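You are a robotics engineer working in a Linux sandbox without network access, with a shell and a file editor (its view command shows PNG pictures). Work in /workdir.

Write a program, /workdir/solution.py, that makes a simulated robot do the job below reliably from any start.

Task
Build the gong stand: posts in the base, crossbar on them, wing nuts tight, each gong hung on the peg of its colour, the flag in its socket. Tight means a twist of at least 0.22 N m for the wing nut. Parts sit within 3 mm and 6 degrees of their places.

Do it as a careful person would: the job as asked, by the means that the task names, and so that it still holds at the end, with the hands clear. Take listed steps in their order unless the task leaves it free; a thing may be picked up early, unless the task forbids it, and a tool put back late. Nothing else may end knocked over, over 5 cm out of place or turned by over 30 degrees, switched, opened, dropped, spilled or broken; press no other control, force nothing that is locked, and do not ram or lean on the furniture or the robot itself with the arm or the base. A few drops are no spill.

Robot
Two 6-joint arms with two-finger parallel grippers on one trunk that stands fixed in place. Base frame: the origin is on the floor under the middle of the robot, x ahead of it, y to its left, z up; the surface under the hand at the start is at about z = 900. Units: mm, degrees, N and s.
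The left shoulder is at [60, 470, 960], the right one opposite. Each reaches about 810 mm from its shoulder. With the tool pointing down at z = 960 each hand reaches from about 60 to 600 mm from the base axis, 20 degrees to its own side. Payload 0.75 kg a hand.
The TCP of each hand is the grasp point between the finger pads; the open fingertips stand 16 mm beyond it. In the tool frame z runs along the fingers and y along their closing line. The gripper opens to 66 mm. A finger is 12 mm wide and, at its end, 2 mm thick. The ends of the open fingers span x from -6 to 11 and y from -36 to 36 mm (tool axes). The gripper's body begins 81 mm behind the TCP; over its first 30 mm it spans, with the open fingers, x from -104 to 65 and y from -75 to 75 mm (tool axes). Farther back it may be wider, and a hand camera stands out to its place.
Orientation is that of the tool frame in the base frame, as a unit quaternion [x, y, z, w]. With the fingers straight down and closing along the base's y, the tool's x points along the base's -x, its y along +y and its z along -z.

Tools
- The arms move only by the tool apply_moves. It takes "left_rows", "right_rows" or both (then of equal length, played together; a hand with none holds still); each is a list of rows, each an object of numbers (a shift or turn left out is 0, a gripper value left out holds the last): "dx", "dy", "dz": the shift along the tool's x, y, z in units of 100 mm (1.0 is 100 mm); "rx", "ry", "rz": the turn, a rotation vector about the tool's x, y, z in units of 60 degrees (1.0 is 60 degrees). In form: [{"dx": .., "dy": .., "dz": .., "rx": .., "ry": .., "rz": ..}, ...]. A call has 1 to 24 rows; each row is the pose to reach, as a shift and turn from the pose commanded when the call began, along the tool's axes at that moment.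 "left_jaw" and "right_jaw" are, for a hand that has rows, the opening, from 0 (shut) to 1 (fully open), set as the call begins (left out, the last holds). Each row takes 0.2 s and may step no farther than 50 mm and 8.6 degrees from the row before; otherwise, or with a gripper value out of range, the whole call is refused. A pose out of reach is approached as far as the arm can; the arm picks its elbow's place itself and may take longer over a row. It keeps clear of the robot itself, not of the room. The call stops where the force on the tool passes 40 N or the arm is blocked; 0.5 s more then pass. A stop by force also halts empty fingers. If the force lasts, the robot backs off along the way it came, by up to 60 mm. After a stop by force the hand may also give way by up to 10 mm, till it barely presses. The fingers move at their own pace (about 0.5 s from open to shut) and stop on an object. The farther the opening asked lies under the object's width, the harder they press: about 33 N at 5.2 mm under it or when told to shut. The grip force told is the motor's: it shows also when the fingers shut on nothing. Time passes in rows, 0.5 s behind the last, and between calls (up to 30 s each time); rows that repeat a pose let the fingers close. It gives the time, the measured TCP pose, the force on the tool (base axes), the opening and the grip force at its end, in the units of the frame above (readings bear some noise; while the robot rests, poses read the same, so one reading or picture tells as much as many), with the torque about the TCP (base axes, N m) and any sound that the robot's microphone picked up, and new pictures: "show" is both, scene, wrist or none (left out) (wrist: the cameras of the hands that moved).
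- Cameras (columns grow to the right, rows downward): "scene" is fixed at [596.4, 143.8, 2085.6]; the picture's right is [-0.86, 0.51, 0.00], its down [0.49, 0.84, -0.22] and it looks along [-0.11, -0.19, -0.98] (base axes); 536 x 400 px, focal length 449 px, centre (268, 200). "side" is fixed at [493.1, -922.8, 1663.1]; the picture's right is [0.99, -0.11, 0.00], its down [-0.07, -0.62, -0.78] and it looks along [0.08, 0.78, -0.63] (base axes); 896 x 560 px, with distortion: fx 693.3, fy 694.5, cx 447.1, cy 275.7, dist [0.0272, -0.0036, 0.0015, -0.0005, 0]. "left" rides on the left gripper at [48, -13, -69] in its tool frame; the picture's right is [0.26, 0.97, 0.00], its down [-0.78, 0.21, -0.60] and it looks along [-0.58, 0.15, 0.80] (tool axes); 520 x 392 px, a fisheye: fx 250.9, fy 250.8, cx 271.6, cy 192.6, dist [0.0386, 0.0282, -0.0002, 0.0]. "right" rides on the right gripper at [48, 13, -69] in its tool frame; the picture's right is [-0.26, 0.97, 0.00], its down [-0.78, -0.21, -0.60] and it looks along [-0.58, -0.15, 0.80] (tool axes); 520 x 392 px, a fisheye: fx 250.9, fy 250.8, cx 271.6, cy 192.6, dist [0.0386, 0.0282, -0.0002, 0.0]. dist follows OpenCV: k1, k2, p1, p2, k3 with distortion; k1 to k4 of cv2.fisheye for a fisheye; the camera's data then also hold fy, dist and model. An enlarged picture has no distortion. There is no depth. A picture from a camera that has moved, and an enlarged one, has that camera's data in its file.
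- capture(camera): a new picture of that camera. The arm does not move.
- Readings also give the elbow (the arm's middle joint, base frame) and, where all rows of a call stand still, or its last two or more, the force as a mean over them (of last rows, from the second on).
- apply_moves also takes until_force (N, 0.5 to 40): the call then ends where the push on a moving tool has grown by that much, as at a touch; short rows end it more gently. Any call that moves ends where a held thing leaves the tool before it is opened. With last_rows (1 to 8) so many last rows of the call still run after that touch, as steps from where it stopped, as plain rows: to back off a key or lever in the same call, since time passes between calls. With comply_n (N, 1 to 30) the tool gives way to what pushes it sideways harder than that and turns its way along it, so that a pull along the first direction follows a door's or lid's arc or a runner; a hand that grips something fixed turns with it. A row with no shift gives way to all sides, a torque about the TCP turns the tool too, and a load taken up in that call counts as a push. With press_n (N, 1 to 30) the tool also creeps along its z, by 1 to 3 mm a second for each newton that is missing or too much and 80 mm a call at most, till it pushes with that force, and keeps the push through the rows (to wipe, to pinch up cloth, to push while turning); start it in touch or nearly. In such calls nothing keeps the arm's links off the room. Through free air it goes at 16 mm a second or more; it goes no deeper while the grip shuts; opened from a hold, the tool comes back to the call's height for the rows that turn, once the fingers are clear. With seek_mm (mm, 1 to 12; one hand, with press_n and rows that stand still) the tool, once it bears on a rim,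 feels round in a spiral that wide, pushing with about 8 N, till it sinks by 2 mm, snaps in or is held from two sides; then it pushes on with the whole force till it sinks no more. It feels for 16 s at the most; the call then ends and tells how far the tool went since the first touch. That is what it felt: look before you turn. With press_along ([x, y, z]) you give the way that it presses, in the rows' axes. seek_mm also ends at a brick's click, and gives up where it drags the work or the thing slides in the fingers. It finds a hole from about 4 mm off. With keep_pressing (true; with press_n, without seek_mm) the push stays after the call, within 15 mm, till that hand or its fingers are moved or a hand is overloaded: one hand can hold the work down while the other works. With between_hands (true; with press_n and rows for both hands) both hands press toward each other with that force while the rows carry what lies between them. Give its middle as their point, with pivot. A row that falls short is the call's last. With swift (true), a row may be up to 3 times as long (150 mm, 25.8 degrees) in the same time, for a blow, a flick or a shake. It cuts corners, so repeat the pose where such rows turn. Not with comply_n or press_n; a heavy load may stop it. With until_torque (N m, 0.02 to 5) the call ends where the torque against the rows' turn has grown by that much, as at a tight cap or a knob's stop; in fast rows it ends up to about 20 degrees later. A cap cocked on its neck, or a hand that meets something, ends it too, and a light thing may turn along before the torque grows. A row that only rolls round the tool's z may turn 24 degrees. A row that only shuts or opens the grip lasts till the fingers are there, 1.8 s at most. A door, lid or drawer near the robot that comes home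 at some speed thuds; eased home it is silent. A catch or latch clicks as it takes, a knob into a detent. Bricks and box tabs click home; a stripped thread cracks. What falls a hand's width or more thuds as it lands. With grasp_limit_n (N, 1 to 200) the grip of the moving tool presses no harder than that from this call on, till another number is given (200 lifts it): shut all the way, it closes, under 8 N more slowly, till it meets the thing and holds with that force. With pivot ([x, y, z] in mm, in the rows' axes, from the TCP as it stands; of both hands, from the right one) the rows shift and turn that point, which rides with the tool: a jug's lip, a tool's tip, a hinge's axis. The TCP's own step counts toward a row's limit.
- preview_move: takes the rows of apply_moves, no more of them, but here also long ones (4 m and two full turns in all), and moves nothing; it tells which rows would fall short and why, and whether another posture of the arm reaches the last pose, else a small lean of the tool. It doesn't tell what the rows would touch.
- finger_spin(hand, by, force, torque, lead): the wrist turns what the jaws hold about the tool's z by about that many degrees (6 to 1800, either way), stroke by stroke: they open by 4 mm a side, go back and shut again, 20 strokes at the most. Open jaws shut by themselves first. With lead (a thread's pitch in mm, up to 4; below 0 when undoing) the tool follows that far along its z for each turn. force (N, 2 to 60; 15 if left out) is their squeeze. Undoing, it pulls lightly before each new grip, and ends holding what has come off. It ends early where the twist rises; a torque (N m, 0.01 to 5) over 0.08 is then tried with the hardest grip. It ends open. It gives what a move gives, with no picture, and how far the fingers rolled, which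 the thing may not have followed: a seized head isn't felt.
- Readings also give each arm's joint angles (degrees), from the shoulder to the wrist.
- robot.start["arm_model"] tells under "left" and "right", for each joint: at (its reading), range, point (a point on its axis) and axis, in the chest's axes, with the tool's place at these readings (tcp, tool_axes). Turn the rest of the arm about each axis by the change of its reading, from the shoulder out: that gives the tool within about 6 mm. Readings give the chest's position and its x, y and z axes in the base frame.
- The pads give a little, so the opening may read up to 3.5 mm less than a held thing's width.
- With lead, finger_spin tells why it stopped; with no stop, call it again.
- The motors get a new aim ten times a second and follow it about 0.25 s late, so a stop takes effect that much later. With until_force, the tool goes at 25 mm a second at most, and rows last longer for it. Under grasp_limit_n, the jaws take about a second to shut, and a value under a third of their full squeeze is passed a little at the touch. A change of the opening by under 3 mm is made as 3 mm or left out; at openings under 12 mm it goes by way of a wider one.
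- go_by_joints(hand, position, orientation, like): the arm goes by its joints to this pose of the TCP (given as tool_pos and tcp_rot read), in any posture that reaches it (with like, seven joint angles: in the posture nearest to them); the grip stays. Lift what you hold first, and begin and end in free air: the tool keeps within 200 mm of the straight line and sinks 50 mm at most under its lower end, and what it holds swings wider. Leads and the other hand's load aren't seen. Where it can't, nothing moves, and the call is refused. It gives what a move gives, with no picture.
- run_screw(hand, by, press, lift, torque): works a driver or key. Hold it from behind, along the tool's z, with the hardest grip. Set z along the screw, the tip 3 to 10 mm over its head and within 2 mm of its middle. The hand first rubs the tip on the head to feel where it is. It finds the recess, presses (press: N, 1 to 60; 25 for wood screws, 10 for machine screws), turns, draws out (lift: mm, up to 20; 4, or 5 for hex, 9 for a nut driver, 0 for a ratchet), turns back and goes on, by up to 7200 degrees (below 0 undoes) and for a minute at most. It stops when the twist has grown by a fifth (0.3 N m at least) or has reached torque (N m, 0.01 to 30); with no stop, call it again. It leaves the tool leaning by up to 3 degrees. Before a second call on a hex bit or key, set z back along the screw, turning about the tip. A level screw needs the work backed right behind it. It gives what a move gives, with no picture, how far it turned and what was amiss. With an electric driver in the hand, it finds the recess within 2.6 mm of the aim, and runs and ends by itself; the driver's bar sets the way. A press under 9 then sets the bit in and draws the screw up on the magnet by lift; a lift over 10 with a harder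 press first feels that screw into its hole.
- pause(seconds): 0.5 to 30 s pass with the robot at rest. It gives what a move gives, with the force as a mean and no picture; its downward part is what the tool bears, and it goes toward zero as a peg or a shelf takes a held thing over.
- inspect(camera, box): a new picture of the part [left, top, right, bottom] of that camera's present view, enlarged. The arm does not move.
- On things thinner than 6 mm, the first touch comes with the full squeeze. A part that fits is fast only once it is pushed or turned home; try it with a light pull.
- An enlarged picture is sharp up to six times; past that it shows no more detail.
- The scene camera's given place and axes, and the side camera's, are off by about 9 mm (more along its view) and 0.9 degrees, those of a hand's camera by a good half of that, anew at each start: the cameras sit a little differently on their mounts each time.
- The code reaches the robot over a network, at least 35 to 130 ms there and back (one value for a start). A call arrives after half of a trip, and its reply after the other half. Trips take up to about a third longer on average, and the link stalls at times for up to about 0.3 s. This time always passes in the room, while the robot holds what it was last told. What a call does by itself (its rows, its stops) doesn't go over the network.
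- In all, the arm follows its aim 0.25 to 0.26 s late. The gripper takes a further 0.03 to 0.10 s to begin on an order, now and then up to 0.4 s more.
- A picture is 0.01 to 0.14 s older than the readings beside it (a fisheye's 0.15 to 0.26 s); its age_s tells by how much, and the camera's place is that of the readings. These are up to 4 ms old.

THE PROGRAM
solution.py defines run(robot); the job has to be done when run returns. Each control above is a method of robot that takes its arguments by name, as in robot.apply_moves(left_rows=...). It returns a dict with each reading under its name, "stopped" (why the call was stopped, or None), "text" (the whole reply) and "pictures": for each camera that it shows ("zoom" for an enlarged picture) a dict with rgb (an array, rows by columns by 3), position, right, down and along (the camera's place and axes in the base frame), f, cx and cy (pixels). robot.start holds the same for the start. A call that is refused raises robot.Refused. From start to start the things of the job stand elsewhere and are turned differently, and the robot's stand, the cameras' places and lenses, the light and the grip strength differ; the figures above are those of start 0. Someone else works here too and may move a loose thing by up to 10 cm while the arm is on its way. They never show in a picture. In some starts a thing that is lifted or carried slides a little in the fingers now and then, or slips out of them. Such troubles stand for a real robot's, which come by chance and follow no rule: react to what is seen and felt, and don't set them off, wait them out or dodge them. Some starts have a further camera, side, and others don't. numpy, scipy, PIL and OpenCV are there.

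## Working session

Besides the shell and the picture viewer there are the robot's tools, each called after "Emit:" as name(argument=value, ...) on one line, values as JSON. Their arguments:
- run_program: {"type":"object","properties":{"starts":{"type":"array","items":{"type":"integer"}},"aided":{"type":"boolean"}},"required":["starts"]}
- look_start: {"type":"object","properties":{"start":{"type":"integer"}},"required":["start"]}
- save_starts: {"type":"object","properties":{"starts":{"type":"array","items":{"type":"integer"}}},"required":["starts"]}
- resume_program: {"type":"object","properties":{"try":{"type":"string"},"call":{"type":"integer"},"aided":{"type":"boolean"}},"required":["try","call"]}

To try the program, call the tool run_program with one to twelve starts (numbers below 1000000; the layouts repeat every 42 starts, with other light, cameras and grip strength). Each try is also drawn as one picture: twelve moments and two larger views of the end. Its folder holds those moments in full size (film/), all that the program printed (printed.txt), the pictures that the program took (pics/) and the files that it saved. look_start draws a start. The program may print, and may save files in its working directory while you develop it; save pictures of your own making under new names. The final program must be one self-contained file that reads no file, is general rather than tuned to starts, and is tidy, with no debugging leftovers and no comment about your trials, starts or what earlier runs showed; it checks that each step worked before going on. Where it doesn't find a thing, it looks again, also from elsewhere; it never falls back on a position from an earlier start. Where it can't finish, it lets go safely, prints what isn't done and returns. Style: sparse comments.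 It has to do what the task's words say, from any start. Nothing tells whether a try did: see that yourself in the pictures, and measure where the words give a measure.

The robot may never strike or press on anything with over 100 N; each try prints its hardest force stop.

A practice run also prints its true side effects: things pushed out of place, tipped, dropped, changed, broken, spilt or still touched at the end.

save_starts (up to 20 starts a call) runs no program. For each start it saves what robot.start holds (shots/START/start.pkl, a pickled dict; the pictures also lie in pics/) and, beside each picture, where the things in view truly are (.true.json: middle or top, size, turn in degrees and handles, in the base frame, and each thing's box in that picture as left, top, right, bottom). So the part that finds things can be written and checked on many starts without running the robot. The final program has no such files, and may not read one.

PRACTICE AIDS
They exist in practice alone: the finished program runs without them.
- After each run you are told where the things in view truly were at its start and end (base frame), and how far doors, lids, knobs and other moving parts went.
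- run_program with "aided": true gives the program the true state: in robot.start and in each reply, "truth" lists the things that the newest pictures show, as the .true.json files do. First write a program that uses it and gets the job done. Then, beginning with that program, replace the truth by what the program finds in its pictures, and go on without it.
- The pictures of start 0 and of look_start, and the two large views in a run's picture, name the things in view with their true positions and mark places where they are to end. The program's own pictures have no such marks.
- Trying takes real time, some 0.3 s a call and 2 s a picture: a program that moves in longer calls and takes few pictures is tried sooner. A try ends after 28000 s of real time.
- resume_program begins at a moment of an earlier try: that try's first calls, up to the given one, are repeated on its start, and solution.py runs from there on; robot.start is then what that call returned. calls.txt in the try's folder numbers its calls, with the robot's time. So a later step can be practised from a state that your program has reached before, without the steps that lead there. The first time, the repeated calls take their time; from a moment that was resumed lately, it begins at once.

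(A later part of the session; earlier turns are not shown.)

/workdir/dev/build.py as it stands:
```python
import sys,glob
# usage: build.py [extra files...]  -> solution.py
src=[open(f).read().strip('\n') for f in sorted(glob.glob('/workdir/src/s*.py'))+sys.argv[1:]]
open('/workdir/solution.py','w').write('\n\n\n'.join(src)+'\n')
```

View /workdir/runs/046_start149/film.png

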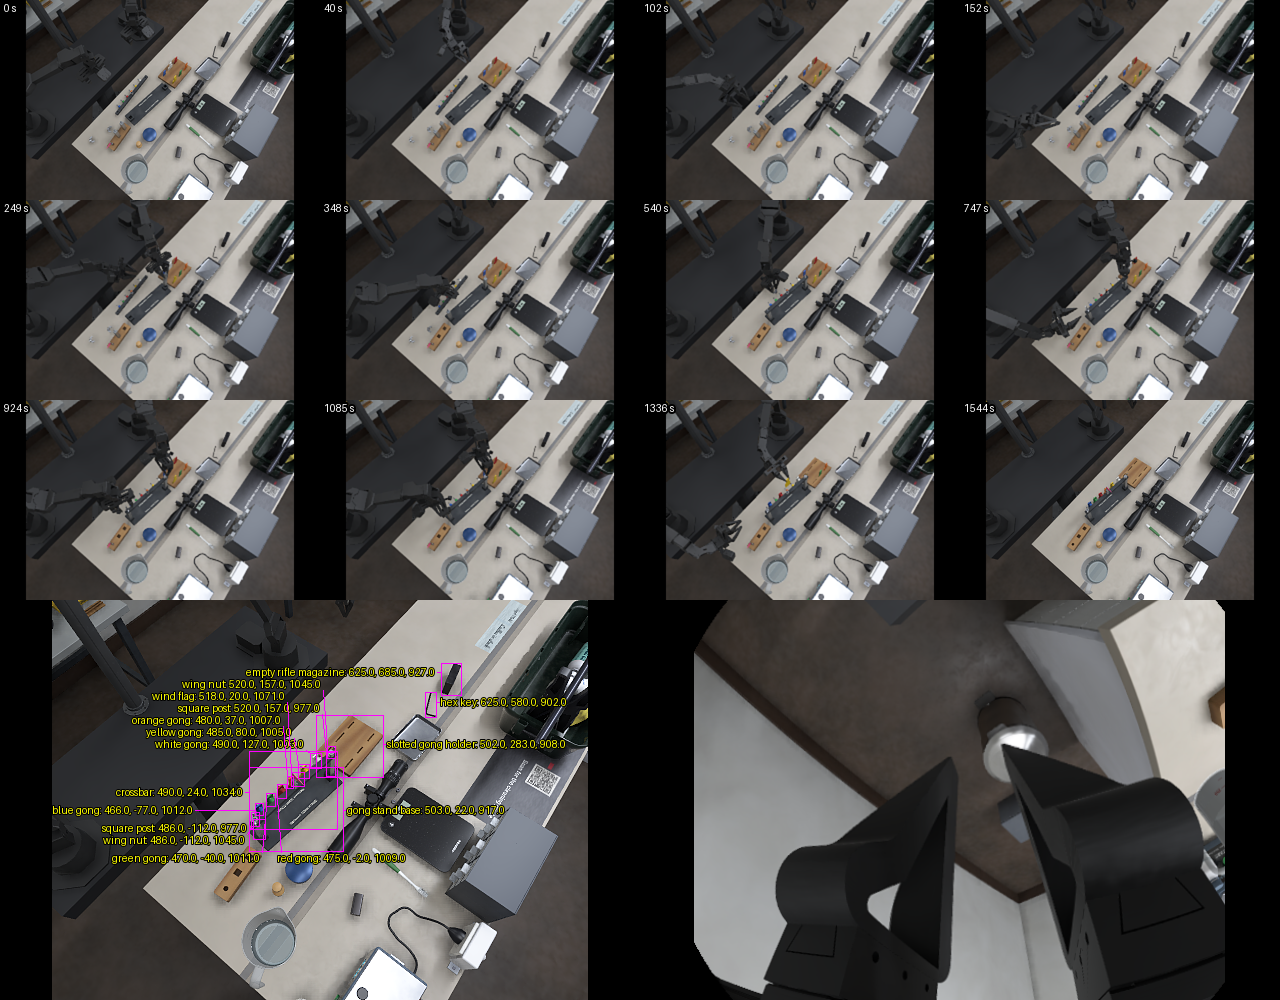

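View /workdir/runs/046_start143/film.png

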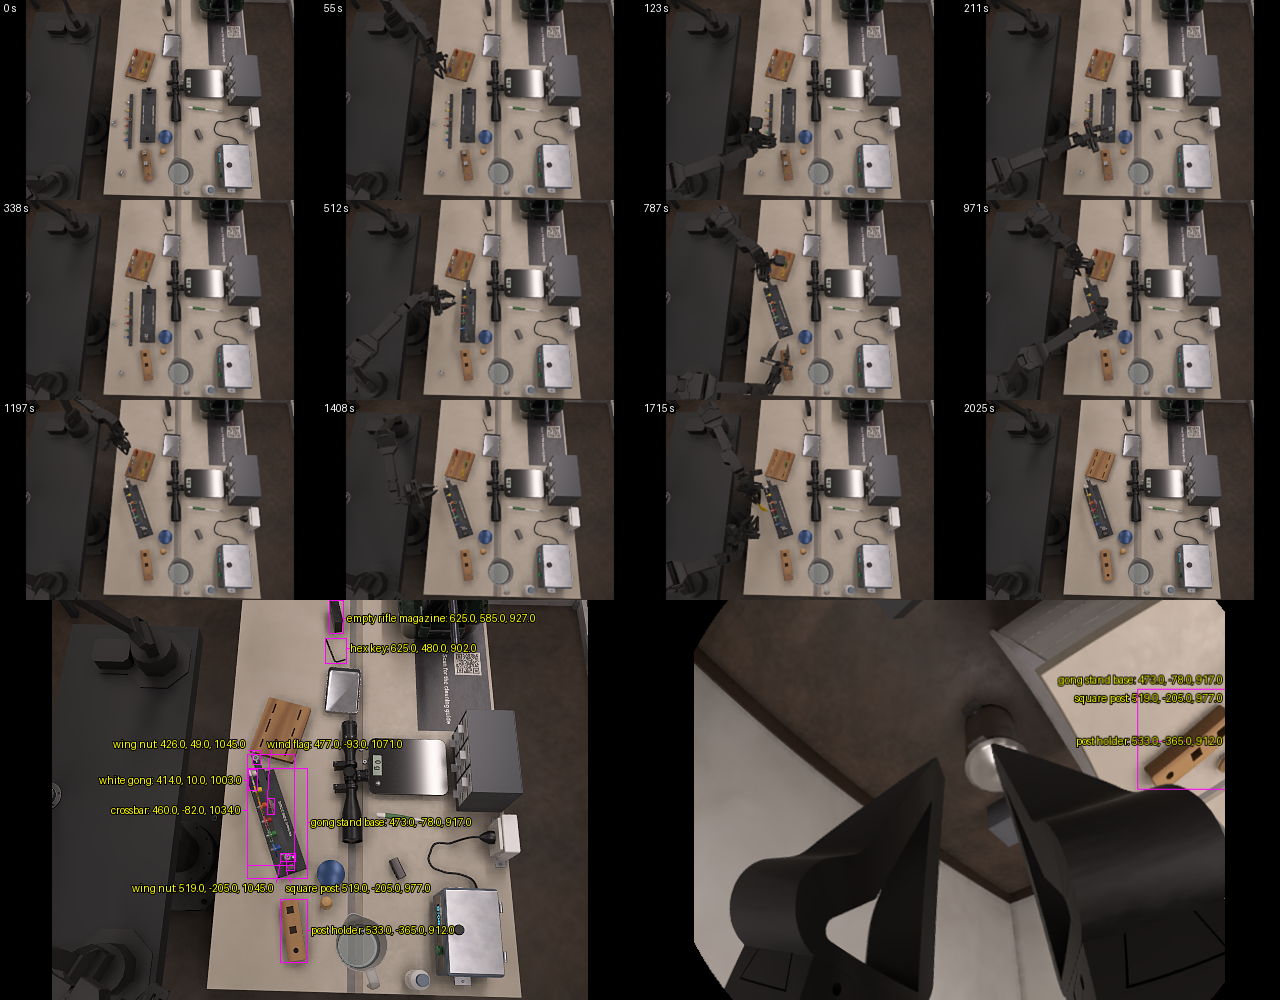

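```bash
cd /workdir; grep -E "STEP|TROUBLE|seat touched|seat hover|plan " runs/046_start136/log.txt | sed -n '/STEP 2/,/STEP 3/p' | cut -c1-200 | head -60
```

```text
[166 320/410] STEP 2 the crossbar on the posts
[166 320/410] plan 0.2s crossbar ('right', 0.5, array([-0.2,  0. , -1. ]), array([15.,  0., 17.])) ('right', -2.3, array([-0.2,  0. , -1. ]), array([15.,  0., 17.]))
[185 361/438] plan 0.1s crossbar ('right', 0.0, array([-0.2, -0. , -1. ]), array([14.,  0., 19.])) ('right', 2.9, array([-0.2, -0. , -1. ]), array([14.,  0., 19.]))
[195 376/459] seat hover (32, 1.5) [ 0.8 -0.  32.7  0.4 -0.1 31.7] [ 2.8  2.6 -2. ] doubt 0.5
[201 380/469] seat hover (28.5,) [-0.3 -0.4 27.4 -0.4 -0.4 29.2] [ 2.1  2.2 -1.6] doubt 0.3
[207 381/478] seat touched  [-0.9  0.4 19.1 -1.1  0.4 18.4] [ 3.8  1.9 -2.1] doubt 0.4
[216 388/493] seat touched  [-0.7 -0.   0.1 -0.4  0.   2.2] [-1.4 -2.1 11. ] doubt 0.3
[226 398/511] seat touched  [-0.2  0.8  0.2  0.4  0.9  2.2] [-1.6 -3.2  3.7] doubt 0.3
[236 408/530] seat touched  [-0.1  0.1  1.5  0.7  0.2  4.8] [-1.6 -2.6  2.7] doubt 1.5
[237 412/533] TROUBLE Trouble the crossbar sticks push_home<lay_bar<attempt 
[237 412/533] STEP 2 the crossbar on the posts
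[237 412/533] plan 0.1s crossbar ('right', 0.0, array([-0.2,  0. , -1. ]), array([15., -0., 16.])) ('right', 2.6, array([-0.2,  0. , -1. ]), array([15., -0., 16.]))
[246 420/549] seat hover (32, 1.5) [ 1.2  0.4 32.1  0.5  0.4 31.1] [ 2.5  2.9 -1.2] doubt 0.4
[257 428/561] seat hover (28.5,) [-0.4  0.3 29.8 -0.2  0.3 28.5] [-0.1 -0.3 -3.3] doubt 0.4
[263 430/572] seat touched  [ 1.3 -0.2 15.8  0.7 -0.3 16. ] [ 1.8  2.5 -1.6] doubt 0.4
[272 437/584] seat touched  [ 1.1 -0.4  0.2  0.6 -0.5  2.6] [ 0.  -1.  13.3] doubt 0.3
[282 447/601] seat touched  [ 1.1 -0.1  0.4  1.4 -0.   4.1] [-2.9 -2.2  3.7] doubt 0.4
[292 457/621] seat touched  [1.1 0.4 0.6 1.3 0.4 4.5] [-1.9 -2.   4.4] doubt 0.3
[293 461/624] TROUBLE Trouble the crossbar sticks push_home<lay_bar<attempt 
[293 461/624] STEP 2 the crossbar on the posts
[293 461/624] plan 0.1s crossbar ('right', 0.0, array([-0.3,  0. , -1. ]), array([16., -0., 16.])) ('right', 2.5, array([-0.3,  0. , -1. ]), array([16., -0., 16.]))
[303 470/640] seat hover (32, 1.5) [-0.2  0.3 31.6  0.4  0.4 31.9] [ 3.2  1.8 -2.4] doubt 0.5
[317 482/659] seat hover (28.5,) [ 0.1  0.1 29.2 -0.3  0.  28.6] [-0.6 -0.8 -3.5] doubt 0.4
[323 483/666] seat touched  [ 0.7  0.5 14.7  1.   0.5 16.1] [-0.1  0.4 -1.8] doubt 2.3
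[329 487/677] seat touched  [ 0.7  0.2  0.1 -0.7  0.2  0.8] [ 2.9  2.2 -1.1] doubt 0.4
[337 493/687] TROUBLE Lost the crossbar is not where it was thought to be release<lay_bar<attempt 
[337 493/687] STEP 2 the crossbar on the posts
[343 512/698] plan 0.2s crossbar ('right', -2.7, array([-0.2,  0. , -1. ]), array([15.,  0., 17.])) ('right', -2.4, array([-0.2,  0. , -1. ]), array([15.,  0., 17.]))
[357 533/716] plan 0.1s crossbar ('right', 0.0, array([-0.2,  0. , -1. ]), array([14.,  0., 20.])) ('right', 2.6, array([-0.2,  0. , -1. ]), array([14.,  0., 20.]))
[366 544/733] seat hover (32, 1.5) [ 2.2  0.3 33.7  0.1  0.2 32.5] [ 3.   1.9 -1.8] doubt 0.4
[380 555/749] seat hover (28.5,) [-0.6  1.4 27.9 -0.2  1.4 27.3] [ 2.3  2.8 -1.7] doubt 0.4
[386 556/756] seat touched  [ 0.6 -0.2 19.5  0.5 -0.2 17.4] [ 2.7  3.  -1.9] doubt 0.4
[395 564/769] seat touched  [ 1.1 -0.7  0.8  1.  -0.7  1.7] [ 0.3 -1.1 12.2] doubt 0.3
[403 570/778] STEP 3 a wing nut on its stud
```

```bash
cd /workdir; sed -n '/^\[207 381/,/^\[237 412/p' runs/046_start136/log.txt | cut -c1-150 | grep -v "scene post" | head -50; sed -n '/^\[329 487/,/^\[343 512/p' runs/046_start136/log.txt | cut -c1-150 | head -32; cat dev/mont.py
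```

```text
[207 381/477]   fit left post q 0.72 sup 37 [ 0.2  0.1  0.   0.  -0.1  0.1] sd [1.1 1.2 1.1 1.  1.  1.2]
[207 381/478]   fit left crossbar q 0.60 sup 270 [ 0.   0.3  0.2 -0.  -0.4  0.1] sd [1.  1.1 1.  1.  1.1 1. ]
[207 381/478] seat touched  [-0.9  0.4 19.1 -1.1  0.4 18.4] [ 3.8  1.9 -2.1] doubt 0.4
[212 388/486]   fit scene crossbar q 0.82 sup 140 [-0.2  0.  -1.2 -0.8  0.5 -0.1] sd [1.5 1.1 2.4 1.6 1.2 1.2]
[213 388/488]   fit left post q 0.60 sup 39 [-0.5 -0.1  0.4  0.2  0.2 -0.2] sd [1.1 1.2 1.1 1.  1.1 1.2]
[213 388/488]   fit left crossbar q 0.59 sup 252 [-0.3 -0.1 -0.4 -0.7 -0.2  0. ] sd [1.1 1.2 1.4 1.3 1.2 1. ]
[214 388/490]   fit right post q 0.64 sup 19 [ 0.8  1.6 -2.  -0.4  0.4  0.1] sd [1.6 1.9 1.2 1.2 1.1 1.2]
[214 388/490]   fit right crossbar q 0.68 sup 60 [ 0.2  1.6  1.6  0.3  0.8 -0.6] sd [1.1 1.1 1.2 1.  1.1 1. ]
[215 388/491]   fit scene crossbar q 0.82 sup 60 [ 0.2 -0.1 -0.2 -0.1  0.6  0.1] sd [1.1 1.  1.3 1.  1.1 1. ]
[216 388/493]   fit left post q 0.73 sup 27 [-0.2 -0.   0.  -0.1  0.2  0.1] sd [1.1 1.2 1.1 1.  1.  1.2]
[216 388/493]   fit left crossbar q 0.59 sup 220 [-0.1  0.2 -0.2  0.2  0.1 -0. ] sd [1.  1.1 1.  1.  1.1 1. ]
[216 388/493] seat touched  [-0.7 -0.   0.1 -0.4  0.   2.2] [-1.4 -2.1 11. ] doubt 0.3
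[222 398/505]   fit scene crossbar q 0.81 sup 144 [ 0.4  0.2 -1.5 -0.9  0.4 -0.2] sd [1.5 1.2 2.4 1.6 1.3 1.2]
[223 398/506]   fit left post q 0.61 sup 38 [-0.2  0.2  0.2  0.2  0.1 -0.2] sd [1.1 1.1 1.1 1.  1.1 1.2]
[223 398/506]   fit left crossbar q 0.58 sup 249 [ 0.2  0.1 -0.7 -0.8 -0.4  0.2] sd [1.1 1.2 1.5 1.3 1.2 1. ]
[224 398/507]   fit right post q 0.58 sup 15 [-0.3  0.4 -0.7 -0.2 -0.2 -0. ] sd [1.5 1.9 1.1 1.2 1.1 1.2]
[224 398/508]   fit right crossbar q 0.68 sup 61 [ 0.3  0.8  1.1  0.1  0.7 -0.3] sd [1.1 1.1 1.2 1.  1.1 1. ]
[225 398/509]   fit scene crossbar q 0.86 sup 59 [ 0.2 -0.  -0.2 -0.1  0.5  0.1] sd [1.1 1.  1.3 1.  1.1 1. ]
[226 398/510]   fit left post q 0.75 sup 29 [ 0.3  0.1 -0.  -0.   0.   0.1] sd [1.1 1.1 1.1 1.  1.  1.2]
[226 398/511]   fit left crossbar q 0.58 sup 217 [ 0.1  0.5 -0.2  0.1 -0.1 -0. ] sd [1.  1.1 1.  1.  1.1 1. ]
[226 398/511] seat touched  [-0.2  0.8  0.2  0.4  0.9  2.2] [-1.6 -3.2  3.7] doubt 0.3
[232 408/522]   fit scene crossbar q 0.81 sup 144 [ 0.1  0.1 -1.6 -0.9  0.4 -0.1] sd [1.5 1.2 2.4 1.6 1.3 1.2]
[233 408/524]   fit left post q 0.58 sup 40 [-0.3  1.2 -1.5 -0.2 -0.1 -0. ] sd [1.1 1.1 1.1 1.  1.1 1.2]
[233 408/525]   fit left crossbar q 0.58 sup 245 [-0.  -0.  -0.2 -1.  -0.4  0.1] sd [2.2 2.  2.4 1.4 1.3 1.1]
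[234 408/526]   fit right post q 0.63 sup 15 [-0.7  1.5 -1.5 -0.6 -0.4 -0. ] sd [1.5 1.9 1.1 1.2 1.1 1.2]
[234 408/526]   fit right crossbar q 0.70 sup 61 [ 0.3  0.7  1.2 -0.1  0.6 -0.3] sd [1.1 1.1 1.3 1.1 1.2 1. ]
[235 408/528]   fit scene crossbar q 0.87 sup 54 [ 0.2  0.4 -0.3 -0.2  0.4  0.1] sd [1.1 1.  1.3 1.  1.1 1. ]
[236 408/530]   fit left post q 0.69 sup 28 [ 0.1  0.  -0.  -0.   0.1  0.3] sd [1.3 1.7 1.3 1.1 1.1 1.2]
[236 408/530]   fit left crossbar q 0.60 sup 229 [ 0.   0.5  0.   0.  -0.1  0. ] sd [1.1 1.6 1.2 1.  1.1 1. ]
[236 408/530] seat touched  [-0.1  0.1  1.5  0.7  0.2  4.8] [-1.6 -2.6  2.7] doubt 1.5
[237 412/533] TROUBLE Trouble the crossbar sticks push_home<lay_bar<attempt 
[329 487/676]   fit left post q 0.87 sup 17 [-0.   0.1  0.  -0.   0.2  0.1] sd [1.1 1.6 1.4 1.1 1.  1.3]
[329 487/677]   fit left crossbar q 0.57 sup 213 [-0.2  0.4  0.4 -0.1 -0.   0.1] sd [1.1 1.5 1.1 1.  1.1 1. ]
[329 487/677] seat touched  [ 0.7  0.2  0.1 -0.7  0.2  0.8] [ 2.9  2.2 -1.1] doubt 0.4
[333 493/681]   fit scene post q 0.74 sup 32 [ 0.2 -0.2 -0.   0.   0.  -0. ] sd [1.6 1.3 1.2 1.1 1.2 1.3]
[333 493/681]   fit scene crossbar q 0.77 sup 191 [-0.1  0.  -0.5  0.5  0.1 -0.1] sd [1.9 1.3 2.2 1.6 1.6 1.6]
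[334 493/682]   fit left post q 0.67 sup 58 [-0.3  0.4  0.2  0.1  0.   0.7] sd [1.2 1.5 1.2 1.1 1.1 1.2]
[334 493/683]   fit left crossbar q 0.65 sup 336 [-0.  -0.  -0.5 -0.2 -0.7  0. ] sd [1.1 1.4 1.6 1.3 1.4 1. ]
[335 493/684]   fit right post q 0.69 sup 23 [-0.2  0.1 -0.3  0.  -0.2 -0. ] sd [1.4 1.7 1.3 1.3 1.1 1.2]
[335 493/684]   fit right crossbar q 0.61 sup 113 [-0.2 -0.3 -0.2  0.4 -0.5 -0.1] sd [1.1 1.1 1.2 1.  1.2 1. ]
[336 493/685]   fit scene post q 0.73 sup 28 [ 0.1 -0.3 -0.1  0.2  0.   0.2] sd [1.1 1.2 1.5 1.1 1.  1.2]
[336 493/685]   fit scene crossbar q 0.78 sup 91 [ 0.1 -0.1 -0.1 -0.1  0.3 -0.1] sd [1.1 1.  1.3 1.  1.2 1. ]
[337 493/686]   fit left post q 0.87 sup 17 [-0.   0.1  0.  -0.1  0.3  0. ] sd [1.1 1.5 1.2 1.  1.  1.2]
[337 493/687]   fit left crossbar q 0.63 sup 284 [ 0.1 -0.   0.1 -0.  -0.2  0. ] sd [1.  1.4 1.1 1.  1.2 1. ]
[337 493/687] TROUBLE Lost the crossbar is not where it was thought to be release<lay_bar<attempt 
[337 493/687] STEP 2 the crossbar on the posts
[341 507/694]   fit scene base q 0.82 sup 230 [0.5 0.8 0.8 0.  0.4 0.2] sd [1.3 1.2 1.1 1.  1.  1. ]
[343 512/698]   fit left crossbar q 0.64 sup 343 [-2.9 -1.9 -0.1 -0.  -0.7 -0.7] sd [1.4 1.3 1.5 1.  1.1 1. ]
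import sys
from PIL import Image, ImageDraw
# usage: mont.py out cols width files...
out, cols, w = sys.argv[1], int(sys.argv[2]), int(sys.argv[3])
ims=[Image.open(f).convert('RGB') for f in sys.argv[4:]]
ims=[m.resize((w,int(m.height*w/m.width)),Image.LANCZOS) for m in ims]
h=max(m.height for m in ims)
rows=(len(ims)+cols-1)//cols
W=Image.new('RGB',(w*cols,h*rows))
for i,m in enumerate(ims):
    d=ImageDraw.Draw(m); d.text((2,2),sys.argv[4+i].split('/')[-1],fill=(255,255,0))
    W.paste(m,((i%cols)*w,(i//cols)*h))
W.save(out)
```

```bash
cd /workdir/runs/046_start136; export PYTHONPATH=.:$PYTHONPATH; python3 ../../dev/mont.py /tmp/m.jpg 3 480 f0232_scene_crossbar.jpg f0233_left_crossbar.jpg f0234_right_crossbar.jpg f0235_scene_crossbar.jpg f0236_left_crossbar.jpg f0337_left_crossbar.jpg f0334_left_crossbar.jpg f0335_right_crossbar.jpg f0343_left_crossbar.jpg && echo ok
```

```text
ok
```

View /tmp/m.jpg

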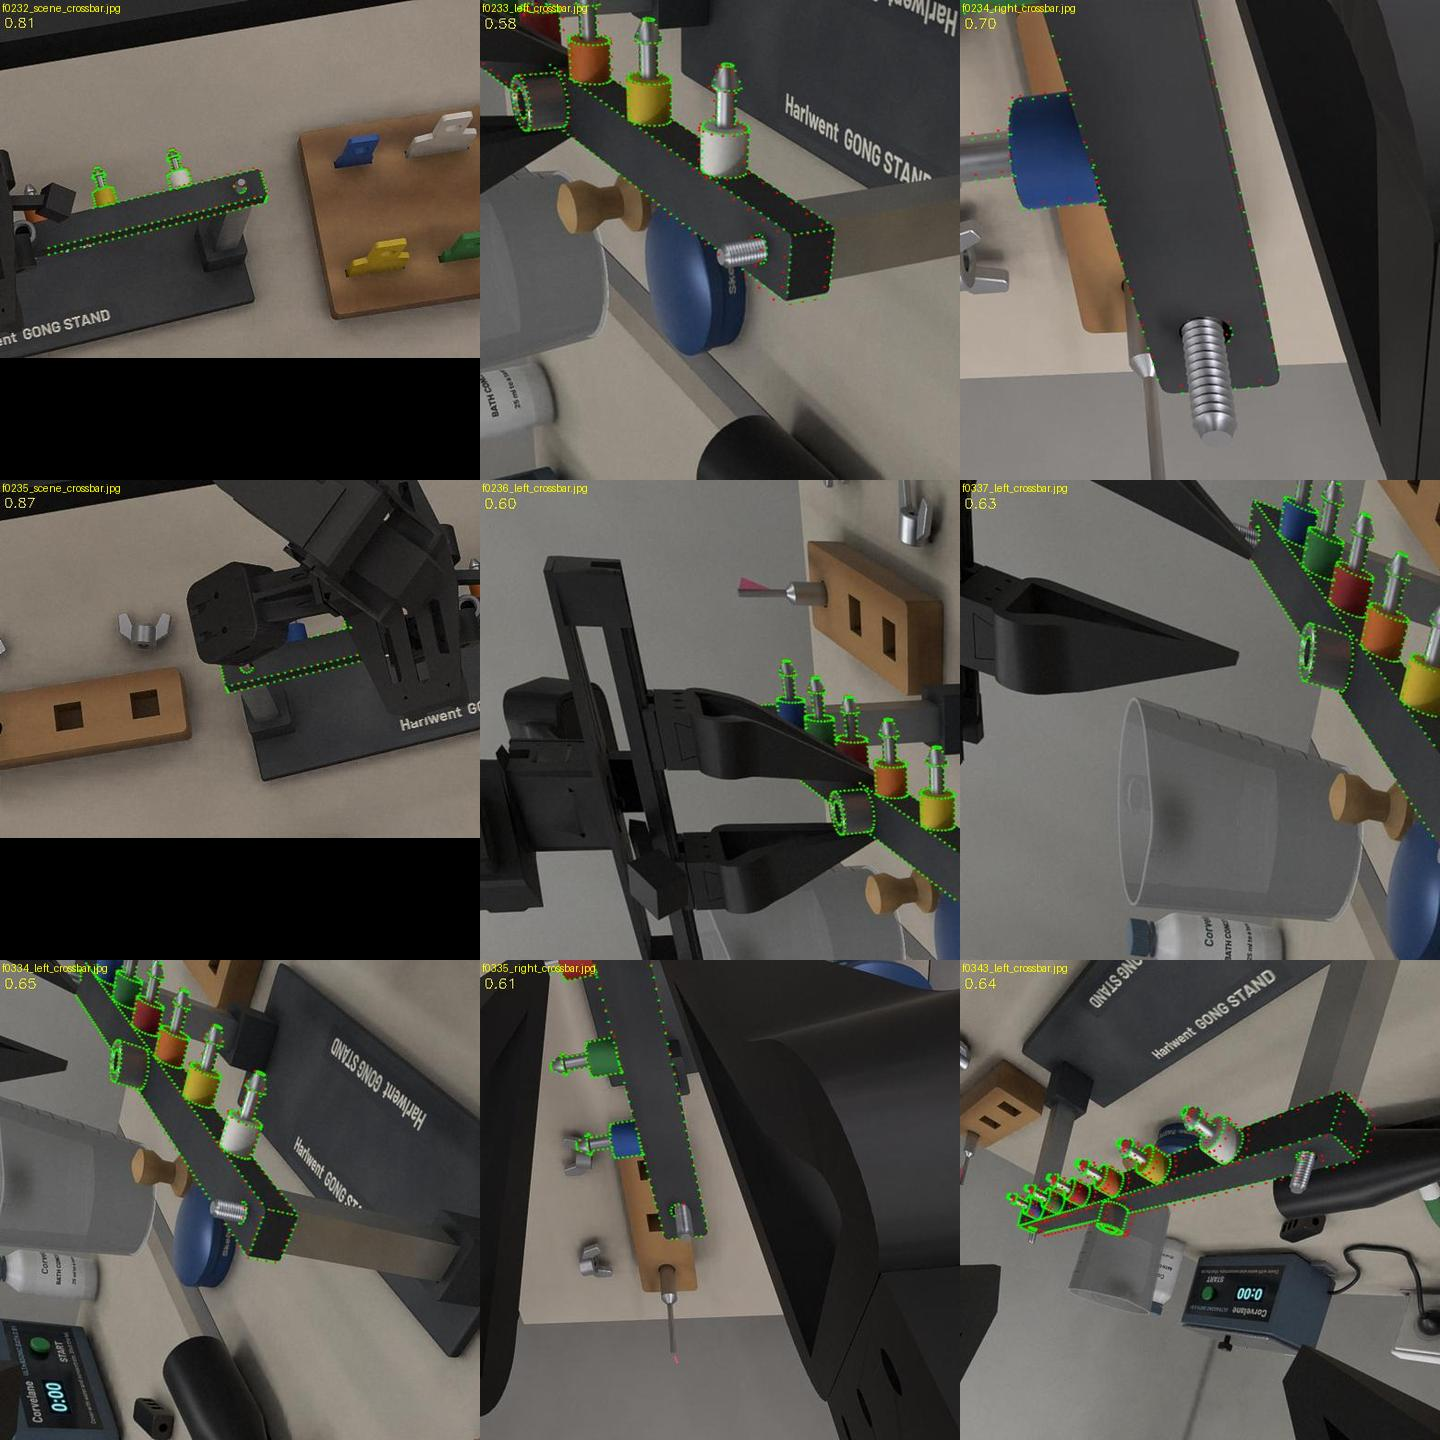

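```bash
cd /workdir/dev; export PYTHONPATH=.:$PYTHONPATH; python3 build.py; python3 lint.py | cut -c1-160; cd ..; grep -c "" solution.py; grep -nE "open\(|pickle|imwrite|truth|aided|log\(" solution.py | head; sed -n 1,30p solution.py; md5sum solution.py; cp solution.py final_047.py
```

```text
unused []
undefined set()
lines 3020 long []
over120 0
624 # Rows of z, least and most x, inner and outer y of a finger
860 # Degrees that each joint gives way: per metre of lever to elbow, wrist and tool, per litre of load, and by friction
1485 # Gleams and threads drown the outline in a very close picture; few edges, or edges far off, may be chance.
1981 # Only the fingers stay dark through all the pictures.
[(3006, 'print("The %s hand can\'t withdraw yet: %s." % (arm.name, trouble))'), (3016, 'print("Gave up: %s." % trouble)'), (3019, 'print("Not done: %s." % ", ".
3019
1601:        steep = np.linalg.norm([cv2.Sobel(np.log(image + 20), cv2.CV_32F, *d, scale=1 / 8) for d in ((1, 0), (0, 1))],
1623:        step = np.abs(cv2.blur(np.log((self.ratio + .2) / (old + .2)), (5, 5))).max(2)
"""Builds the gong stand with two soft arms, guided by edge models fitted to the pictures."""
import collections
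import contextlib
import copy
import functools
import itertools
import operator

import cv2
import numpy as np
from scipy.optimize import linear_sum_assignment
from scipy.sparse.csgraph import dijkstra
from scipy.spatial import ConvexHull
from scipy.spatial.transform import Rotation

X, Y, Z = np.eye(3)
RNG = np.random.default_rng(0)
COST = operator.itemgetter(0)


class Trouble(Exception):
    pass


class NoWay(Trouble):
    pass


class Lost(Trouble):
    def __init__(self, thing):
4cacb4ab7062e7c4603273bf4a0221eb  solution.py
```

Emit:
run_program(starts=[30,31,32,33,34,35,36,37])

```text
start 30: the program ran to its end; ended at 1466 s after 910 calls; force stops 0; side effects: none; picture: runs/047_start30/film.png
truly, at the start (base frame, mm): gong stand base middle [472.0, 42.0, 917.0], turned -88.0 degrees; square post middle [504.0, -195.0, 974.0], turned -105.0 degrees; square post middle [491.0, -243.0, 974.0], turned -105.0 degrees; white gong middle [334.0, 325.0, 942.0], turned -80.0 degrees; yellow gong middle [419.0, 281.0, 940.0], turned -80.0 degrees; orange gong middle [400.0, 395.0, 938.0], turned -80.0 degrees; red gong middle [325.0, 383.0, 936.0], turned -80.0 degrees; green gong middle [409.0, 338.0, 935.0], turned -80.0 degrees; blue gong middle [344.0, 268.0, 933.0], turned -80.0 degrees; crossbar middle [320.0, 22.0, 914.0], turned -90.0 degrees; wind flag middle [473.0, -307.0, 942.0], turned -105.0 degrees; wing nut middle [401.0, -300.0, 908.0], turned -34.0 degrees; wing nut middle [375.0, -194.0, 908.0], turned -95.0 degrees; slotted gong holder middle [372.0, 332.0, 908.0], turned -80.0 degrees; rifle scope middle [625.0, 192.0, 929.0], turned -88.0 degrees; post holder middle [491.0, -243.0, 912.0], turned -105.0 degrees
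truly, at the end (base frame, mm): gong stand base middle [472.0, 42.0, 917.0], turned -88.0 degrees; square post middle [467.0, 177.0, 977.0], turned -1.0 degrees; square post middle [477.0, -93.0, 977.0], turned -91.0 degrees; white gong middle [443.0, 144.0, 1003.0], turned -88.0 degrees; yellow gong middle [446.0, 97.0, 1005.0], turned -88.0 degrees; orange gong middle [447.0, 54.0, 1007.0], turned -88.0 degrees; red gong middle [447.0, 14.0, 1009.0], turned -88.0 degrees; green gong middle [449.0, -24.0, 1011.0], turned -88.0 degrees; blue gong middle [450.0, -61.0, 1012.0], turned -88.0 degrees; crossbar middle [459.0, 42.0, 1034.0], turned -88.0 degrees; wind flag middle [472.0, 25.0, 1071.0], turned -87.0 degrees; wing nut middle [477.0, -93.0, 1045.0], turned 148.0 degrees; wing nut middle [467.0, 177.0, 1045.0], turned 118.0 degrees; slotted gong holder middle [371.0, 333.0, 908.0], turned -80.0 degrees; hex key middle [575.0, 630.0, 902.0], turned -70.0 degrees; empty rifle magazine middle [575.0, 735.0, 927.0], turned -78.0 degrees
truly, parts that move: top store unit drawer slides from 0 (shut) to 475 (open) mm: 0 at the start, 0 to 0 on the way, 0 at the end
The gong stand is built.

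start 31: the program ran to its end; ended at 1598 s after 933 calls; force stops 0; side effects: none; picture: runs/047_start31/film.png
truly, at the start (base frame, mm): gong stand base middle [461.0, 22.0, 917.0], turned -88.0 degrees; square post middle [471.0, -254.0, 974.0], turned -85.0 degrees; square post middle [475.0, -303.0, 974.0], turned -85.0 degrees; white gong middle [342.0, 296.0, 942.0], turned -77.0 degrees; yellow gong middle [429.0, 257.0, 940.0], turned -77.0 degrees; orange gong middle [402.0, 370.0, 938.0], turned -77.0 degrees; red gong middle [328.0, 352.0, 936.0], turned -77.0 degrees; green gong middle [416.0, 313.0, 935.0], turned -77.0 degrees; blue gong middle [355.0, 239.0, 933.0], turned -77.0 degrees; crossbar middle [361.0, 16.0, 914.0], turned -96.0 degrees; wind flag middle [481.0, -370.0, 942.0], turned -85.0 degrees; wing nut middle [359.0, -292.0, 908.0], turned -28.0 degrees; wing nut middle [533.0, -377.0, 908.0], turned -96.0 degrees; slotted gong holder middle [379.0, 305.0, 908.0], turned -77.0 degrees; rifle scope middle [625.0, 142.0, 929.0], turned -88.0 degrees; scope ring nut middle [655.0, 245.0, 903.0], turned -110.0 degrees
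truly, at the end (base frame, mm): gong stand base middle [461.0, 22.0, 917.0], turned -88.0 degrees; square post middle [456.0, 157.0, 977.0], turned -1.0 degrees; square post middle [466.0, -113.0, 977.0], turned -91.0 degrees; white gong middle [432.0, 123.0, 1003.0], turned 92.0 degrees; yellow gong middle [435.0, 77.0, 1005.0], turned -87.0 degrees; orange gong middle [436.0, 34.0, 1007.0], turned -87.0 degrees; red gong middle [437.0, -6.0, 1009.0], turned -87.0 degrees; green gong middle [440.0, -44.0, 1011.0], turned -87.0 degrees; blue gong middle [440.0, -81.0, 1012.0], turned -87.0 degrees; crossbar middle [448.0, 22.0, 1034.0], turned -88.0 degrees; wind flag middle [462.0, 8.0, 1071.0], turned -88.0 degrees; wing nut middle [456.0, 157.0, 1045.0], turned 116.0 degrees; wing nut middle [466.0, -113.0, 1045.0], turned 164.0 degrees; slotted gong holder middle [378.0, 305.0, 908.0], turned -77.0 degrees; hex key middle [575.0, 580.0, 902.0], turned -70.0 degrees; empty rifle magazine middle [575.0, 685.0, 927.0], turned -78.0 degrees
truly, parts that move: top store unit drawer slides from 0 (shut) to 475 (open) mm: 0 at the start, 0 to 0 on the way, 0 at the end
The gong stand is built.

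start 32: the program ran to its end; ended at 1790 s after 1030 calls; force stops 0; side effects: none; picture: runs/047_start32/film.png
truly, at the start (base frame, mm): gong stand base middle [519.0, -37.0, 917.0], turned -89.0 degrees; square post middle [427.0, -268.0, 974.0], turned -90.0 degrees; square post middle [427.0, -318.0, 974.0], turned -90.0 degrees; white gong middle [401.0, 254.0, 942.0], turned -100.0 degrees; yellow gong middle [465.0, 183.0, 940.0], turned -100.0 degrees; orange gong middle [486.0, 298.0, 938.0], turned -100.0 degrees; red gong middle [411.0, 311.0, 936.0], turned -100.0 degrees; green gong middle [476.0, 241.0, 935.0], turned -100.0 degrees; blue gong middle [390.0, 197.0, 933.0], turned -100.0 degrees; crossbar middle [392.0, -33.0, 914.0], turned 101.0 degrees; wind flag middle [427.0, -384.0, 942.0], turned -90.0 degrees; wing nut middle [362.0, -311.0, 908.0], turned 110.0 degrees; wing nut middle [558.0, -390.0, 908.0], turned -159.0 degrees; post holder middle [427.0, -318.0, 912.0], turned -90.0 degrees; slotted gong holder middle [438.0, 247.0, 908.0], turned -100.0 degrees; felt wax dauber middle [615.0, -245.0, 927.0], turned -90.0 degrees
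truly, at the end (base frame, mm): gong stand base middle [492.0, -38.0, 917.0], turned -79.0 degrees; square post middle [466.0, 95.0, 977.0], turned 9.0 degrees; square post middle [518.0, -170.0, 977.0], turned -82.0 degrees; white gong middle [447.0, 58.0, 1003.0], turned -79.0 degrees; yellow gong middle [457.0, 12.0, 1005.0], turned -78.0 degrees; orange gong middle [464.0, -31.0, 1007.0], turned -79.0 degrees; red gong middle [473.0, -69.0, 1009.0], turned -79.0 degrees; green gong middle [481.0, -106.0, 1011.0], turned -79.0 degrees; blue gong middle [487.0, -143.0, 1012.0], turned 101.0 degrees; crossbar middle [479.0, -40.0, 1034.0], turned -79.0 degrees; wind flag middle [494.0, -52.0, 1071.0], turned -79.0 degrees; wing nut middle [466.0, 95.0, 1045.0], turned 96.0 degrees; wing nut middle [518.0, -170.0, 1045.0], turned 173.0 degrees; post holder middle [425.0, -318.0, 912.0], turned -90.0 degrees; empty rifle magazine middle [625.0, 635.0, 927.0], turned -78.0 degrees; hex key middle [625.0, 530.0, 902.0], turned -70.0 degrees
truly, parts that move: top store unit drawer slides from 0 (shut) to 475 (open) mm: 0 at the start, 0 to 0 on the way, 0 at the end; kitchen scale tare button slides from 0 (shut) to 2 (open) mm: -0 at the start, -0 to -0 on the way, -0 at the end
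The gong stand is built.

start 33: the program ran to its end; ended at 1850 s after 1086 calls; force stops 0; side effects: none; picture: runs/047_start33/film.png
truly, at the start (base frame, mm): gong stand base middle [521.0, -83.0, 917.0], turned -89.0 degrees; square post middle [443.0, -348.0, 974.0], turned -82.0 degrees; square post middle [450.0, -398.0, 974.0], turned -82.0 degrees; white gong middle [405.0, 186.0, 942.0], turned -82.0 degrees; yellow gong middle [489.0, 139.0, 940.0], turned -82.0 degrees; orange gong middle [472.0, 254.0, 938.0], turned -82.0 degrees; red gong middle [397.0, 243.0, 936.0], turned -82.0 degrees; green gong middle [480.0, 197.0, 935.0], turned -82.0 degrees; blue gong middle [414.0, 129.0, 933.0], turned -82.0 degrees; crossbar middle [383.0, -90.0, 914.0], turned -87.0 degrees; wind flag middle [458.0, -464.0, 942.0], turned -82.0 degrees; wing nut middle [371.0, -317.0, 908.0], turned 17.0 degrees; wing nut middle [558.0, -423.0, 908.0], turned 179.0 degrees; post holder middle [450.0, -398.0, 912.0], turned -82.0 degrees; empty rifle magazine middle [625.0, 585.0, 927.0], turned -78.0 degrees; wax tin lid middle [625.0, -220.0, 919.0], turned -90.0 degrees
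truly, at the end (base frame, mm): gong stand base middle [475.0, -65.0, 917.0], turned -73.0 degrees; square post middle [436.0, 64.0, 977.0], turned 14.0 degrees; square post middle [514.0, -194.0, 977.0], turned -76.0 degrees; white gong middle [421.0, 26.0, 1003.0], turned -73.0 degrees; yellow gong middle [435.0, -19.0, 1005.0], turned -73.0 degrees; orange gong middle [447.0, -60.0, 1007.0], turned 108.0 degrees; red gong middle [460.0, -98.0, 1009.0], turned 107.0 degrees; green gong middle [471.0, -134.0, 1011.0], turned 107.0 degrees; blue gong middle [481.0, -170.0, 1012.0], turned 107.0 degrees; crossbar middle [462.0, -68.0, 1034.0], turned -73.0 degrees; wind flag middle [479.0, -79.0, 1071.0], turned -73.0 degrees; wing nut middle [436.0, 64.0, 1045.0], turned 102.0 degrees; wing nut middle [514.0, -194.0, 1045.0], turned 171.0 degrees; post holder middle [449.0, -397.0, 912.0], turned -82.0 degrees; empty rifle magazine middle [625.0, 585.0, 927.0], turned -78.0 degrees; hex key middle [625.0, 480.0, 902.0], turned -70.0 degrees
truly, parts that move: top store unit drawer slides from 0 (shut) to 475 (open) mm: 0 at the start, 0 to 0 on the way, 0 at the end
The gong stand is built.

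start 34: the program ran to its end; ended at 1831 s after 1057 calls; force stops 0; side effects: none; picture: runs/047_start34/film.png
truly, at the start (base frame, mm): gong stand base middle [515.0, -123.0, 917.0], turned -91.0 degrees; square post middle [493.0, -379.0, 974.0], turned -95.0 degrees; square post middle [490.0, -429.0, 974.0], turned -95.0 degrees; white gong middle [438.0, 176.0, 942.0], turned -82.0 degrees; yellow gong middle [522.0, 129.0, 940.0], turned -82.0 degrees; orange gong middle [506.0, 244.0, 938.0], turned -82.0 degrees; red gong middle [431.0, 233.0, 936.0], turned -82.0 degrees; green gong middle [514.0, 186.0, 935.0], turned -82.0 degrees; blue gong middle [446.0, 118.0, 933.0], turned -82.0 degrees; crossbar middle [409.0, -242.0, 914.0], turned -85.0 degrees; wind flag middle [484.0, -495.0, 942.0], turned -95.0 degrees; wing nut middle [391.0, -516.0, 908.0], turned -28.0 degrees; wing nut middle [385.0, -447.0, 908.0], turned 111.0 degrees; slotted gong holder middle [476.0, 181.0, 908.0], turned -82.0 degrees; post holder middle [490.0, -429.0, 912.0], turned -95.0 degrees; wax tin lid middle [625.0, -270.0, 919.0], turned -90.0 degrees
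truly, at the end (base frame, mm): gong stand base middle [454.0, -92.0, 917.0], turned -71.0 degrees; square post middle [410.0, 35.0, 977.0], turned 16.0 degrees; square post middle [497.0, -220.0, 977.0], turned -74.0 degrees; white gong middle [396.0, -4.0, 1003.0], turned -71.0 degrees; yellow gong middle [411.0, -49.0, 1005.0], turned 110.0 degrees; orange gong middle [425.0, -89.0, 1007.0], turned 109.0 degrees; red gong middle [439.0, -127.0, 1009.0], turned 108.0 degrees; green gong middle [451.0, -163.0, 1011.0], turned 108.0 degrees; blue gong middle [463.0, -198.0, 1012.0], turned 109.0 degrees; crossbar middle [441.0, -97.0, 1034.0], turned -71.0 degrees; wind flag middle [459.0, -108.0, 1071.0], turned -71.0 degrees; wing nut middle [497.0, -220.0, 1045.0], turned 142.0 degrees; wing nut middle [410.0, 35.0, 1045.0], turned 103.0 degrees; post holder middle [489.0, -429.0, 912.0], turned -95.0 degrees; empty rifle magazine middle [625.0, 535.0, 927.0], turned -78.0 degrees; hex key middle [625.0, 430.0, 902.0], turned -70.0 degrees
truly, parts that move: kitchen scale tare button slides from 0 (shut) to 2 (open) mm: -0 at the start, -0 to -0 on the way, -0 at the end; top store unit drawer slides from 0 (shut) to 475 (open) mm: 0 at the start, 0 to 0 on the way, 0 at the end
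The gong stand is built.

start 35: the program ran to its end; ended at 1775 s after 1016 calls; force stops 0; side effects: none; picture: runs/047_start35/film.png
truly, at the start (base frame, mm): gong stand base middle [496.0, -55.0, 917.0], turned -85.0 degrees; square post middle [534.0, -312.0, 974.0], turned -71.0 degrees; square post middle [549.0, -360.0, 974.0], turned -71.0 degrees; white gong middle [379.0, 245.0, 942.0], turned -90.0 degrees; yellow gong middle [456.0, 188.0, 940.0], turned -90.0 degrees; orange gong middle [455.0, 304.0, 938.0], turned -90.0 degrees; red gong middle [379.0, 303.0, 936.0], turned -90.0 degrees; green gong middle [455.0, 246.0, 935.0], turned -90.0 degrees; blue gong middle [380.0, 187.0, 933.0], turned -90.0 degrees; crossbar middle [397.0, -44.0, 914.0], turned -91.0 degrees; wind flag middle [571.0, -423.0, 942.0], turned -71.0 degrees; wing nut middle [420.0, -284.0, 908.0], turned 15.0 degrees; wing nut middle [384.0, -367.0, 908.0], turned 93.0 degrees; slotted gong holder middle [417.0, 245.0, 908.0], turned -90.0 degrees; wax tin lid middle [625.0, -170.0, 919.0], turned -90.0 degrees; paste wax tin middle [625.0, -170.0, 910.0], turned -90.0 degrees
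truly, at the end (base frame, mm): gong stand base middle [474.0, -56.0, 917.0], turned -77.0 degrees; square post middle [443.0, 75.0, 977.0], turned 11.0 degrees; square post middle [505.0, -188.0, 977.0], turned 101.0 degrees; white gong middle [427.0, 38.0, 1003.0], turned -76.0 degrees; yellow gong middle [438.0, -7.0, 1005.0], turned -76.0 degrees; orange gong middle [448.0, -49.0, 1007.0], turned 102.0 degrees; red gong middle [457.0, -88.0, 1009.0], turned 103.0 degrees; green gong middle [466.0, -125.0, 1011.0], turned 104.0 degrees; blue gong middle [473.0, -162.0, 1012.0], turned 106.0 degrees; crossbar middle [462.0, -58.0, 1034.0], turned -77.0 degrees; wind flag middle [478.0, -72.0, 1071.0], turned -77.0 degrees; wing nut middle [443.0, 76.0, 1045.0], turned 97.0 degrees; wing nut middle [505.0, -188.0, 1045.0], turned 142.0 degrees; post holder middle [550.0, -360.0, 912.0], turned -71.0 degrees; empty rifle magazine middle [625.0, 635.0, 927.0], turned -78.0 degrees; slotted gong holder middle [417.0, 245.0, 908.0], turned -89.0 degrees
truly, parts that move: top store unit drawer slides from 0 (shut) to 475 (open) mm: 0 at the start, 0 to 0 on the way, 0 at the end
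The gong stand is built.

start 36: the program ran to its end; ended at 2768 s after 1130 calls; force stops 0; side effects: gong nut0 on the floor; picture: runs/047_start36/film.png
truly, at the start (base frame, mm): gong stand base middle [555.0, -55.0, 917.0], turned -93.0 degrees; square post middle [576.0, -270.0, 974.0], turned -97.0 degrees; square post middle [570.0, -320.0, 974.0], turned -97.0 degrees; white gong middle [501.0, 282.0, 942.0], turned -98.0 degrees; yellow gong middle [568.0, 214.0, 940.0], turned -98.0 degrees; orange gong middle [585.0, 328.0, 938.0], turned -98.0 degrees; red gong middle [509.0, 339.0, 936.0], turned -98.0 degrees; green gong middle [576.0, 271.0, 935.0], turned -98.0 degrees; blue gong middle [493.0, 225.0, 933.0], turned -98.0 degrees; crossbar middle [433.0, -72.0, 914.0], turned 85.0 degrees; wind flag middle [563.0, -386.0, 942.0], turned -97.0 degrees; wing nut middle [629.0, -428.0, 908.0], turned -172.0 degrees; wing nut middle [455.0, -275.0, 908.0], turned -107.0 degrees; empty rifle magazine middle [675.0, 635.0, 927.0], turned -78.0 degrees
truly, at the end (base frame, mm): gong stand base middle [555.0, -55.0, 917.0], turned -93.0 degrees; square post middle [562.0, 80.0, 977.0], turned 87.0 degrees; square post middle [548.0, -190.0, 977.0], turned 177.0 degrees; white gong middle [501.0, 282.0, 942.0], turned -98.0 degrees; yellow gong middle [568.0, 214.0, 940.0], turned -98.0 degrees; orange gong middle [585.0, 328.0, 938.0], turned -98.0 degrees; red gong middle [509.0, 339.0, 936.0], turned -98.0 degrees; green gong middle [576.0, 271.0, 935.0], turned -98.0 degrees; blue gong middle [493.0, 225.0, 933.0], turned -98.0 degrees; crossbar middle [542.0, -55.0, 1034.0], turned -93.0 degrees; wind flag middle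 [562.0, -386.0, 942.0], turned -97.0 degrees; wing nut middle [516.0, -636.0, 8.0], turned 32.0 degrees; wing nut middle [562.0, 80.0, 1051.0], turned 118.0 degrees; post holder middle [570.0, -321.0, 912.0], turned -97.0 degrees; slotted gong holder middle [539.0, 277.0, 908.0], turned -98.0 degrees; empty rifle magazine middle [675.0, 635.0, 927.0], turned -78.0 degrees
truly, parts that move: top store unit drawer slides from 0 (shut) to 475 (open) mm: 0 at the start, 0 to 0 on the way, 0 at the end; kitchen scale tare button slides from 0 (shut) to 2 (open) mm: -0 at the start, -0 to -0 on the way, -0 at the end
Gave up: the wing nut is nowhere to be seen.
Not done: a wing nut on its stud, a wing nut tight, a wing nut tight, the blue gong on its peg, the white gong on its peg, the red gong on its peg, the yellow gong on its peg, the green gong on its peg, the orange gong on its peg, the flag in its socket.

start 37: the program ran to its end; ended at 1656 s after 930 calls; force stops 0; side effects: none; picture: runs/047_start37/film.png
truly, at the start (base frame, mm): gong stand base middle [446.0, -134.0, 917.0], turned -86.0 degrees; square post middle [479.0, -343.0, 974.0], turned -98.0 degrees; square post middle [472.0, -392.0, 974.0], turned -98.0 degrees; white gong middle [373.0, 142.0, 942.0], turned -89.0 degrees; yellow gong middle [450.0, 86.0, 940.0], turned -89.0 degrees; orange gong middle [447.0, 202.0, 938.0], turned -89.0 degrees; red gong middle [371.0, 200.0, 936.0], turned -89.0 degrees; green gong middle [449.0, 144.0, 935.0], turned -89.0 degrees; blue gong middle [374.0, 84.0, 933.0], turned -89.0 degrees; crossbar middle [342.0, -239.0, 914.0], turned 86.0 degrees; wind flag middle [463.0, -458.0, 942.0], turned -98.0 degrees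; wing nut middle [436.0, -509.0, 908.0], turned 1.0 degrees; wing nut middle [366.0, -457.0, 908.0], turned -165.0 degrees; slotted gong holder middle [411.0, 143.0, 908.0], turned -89.0 degrees; post holder middle [472.0, -392.0, 912.0], turned -98.0 degrees; wax tin lid middle [575.0, -270.0, 919.0], turned -90.0 degrees
truly, at the end (base frame, mm): gong stand base middle [419.0, -141.0, 917.0], turned -76.0 degrees; square post middle [386.0, -10.0, 977.0], turned -78.0 degrees; square post middle [452.0, -272.0, 977.0], turned -169.0 degrees; white gong middle [372.0, -48.0, 1003.0], turned -76.0 degrees; yellow gong middle [382.0, -94.0, 1005.0], turned -76.0 degrees; orange gong middle [393.0, -135.0, 1007.0], turned 103.0 degrees; red gong middle [401.0, -174.0, 1009.0], turned 103.0 degrees; green gong middle [410.0, -211.0, 1011.0], turned 103.0 degrees; blue gong middle [420.0, -247.0, 1012.0], turned -77.0 degrees; crossbar middle [406.0, -144.0, 1034.0], turned -76.0 degrees; wind flag middle [422.0, -156.0, 1071.0], turned -76.0 degrees; wing nut middle [451.0, -272.0, 1045.0], turned 159.0 degrees; wing nut middle [386.0, -10.0, 1045.0], turned 86.0 degrees; post holder middle [472.0, -392.0, 912.0], turned -97.0 degrees; empty rifle magazine middle [575.0, 535.0, 927.0], turned -78.0 degrees; hex key middle [575.0, 430.0, 902.0], turned -70.0 degrees
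The gong stand is built.
```

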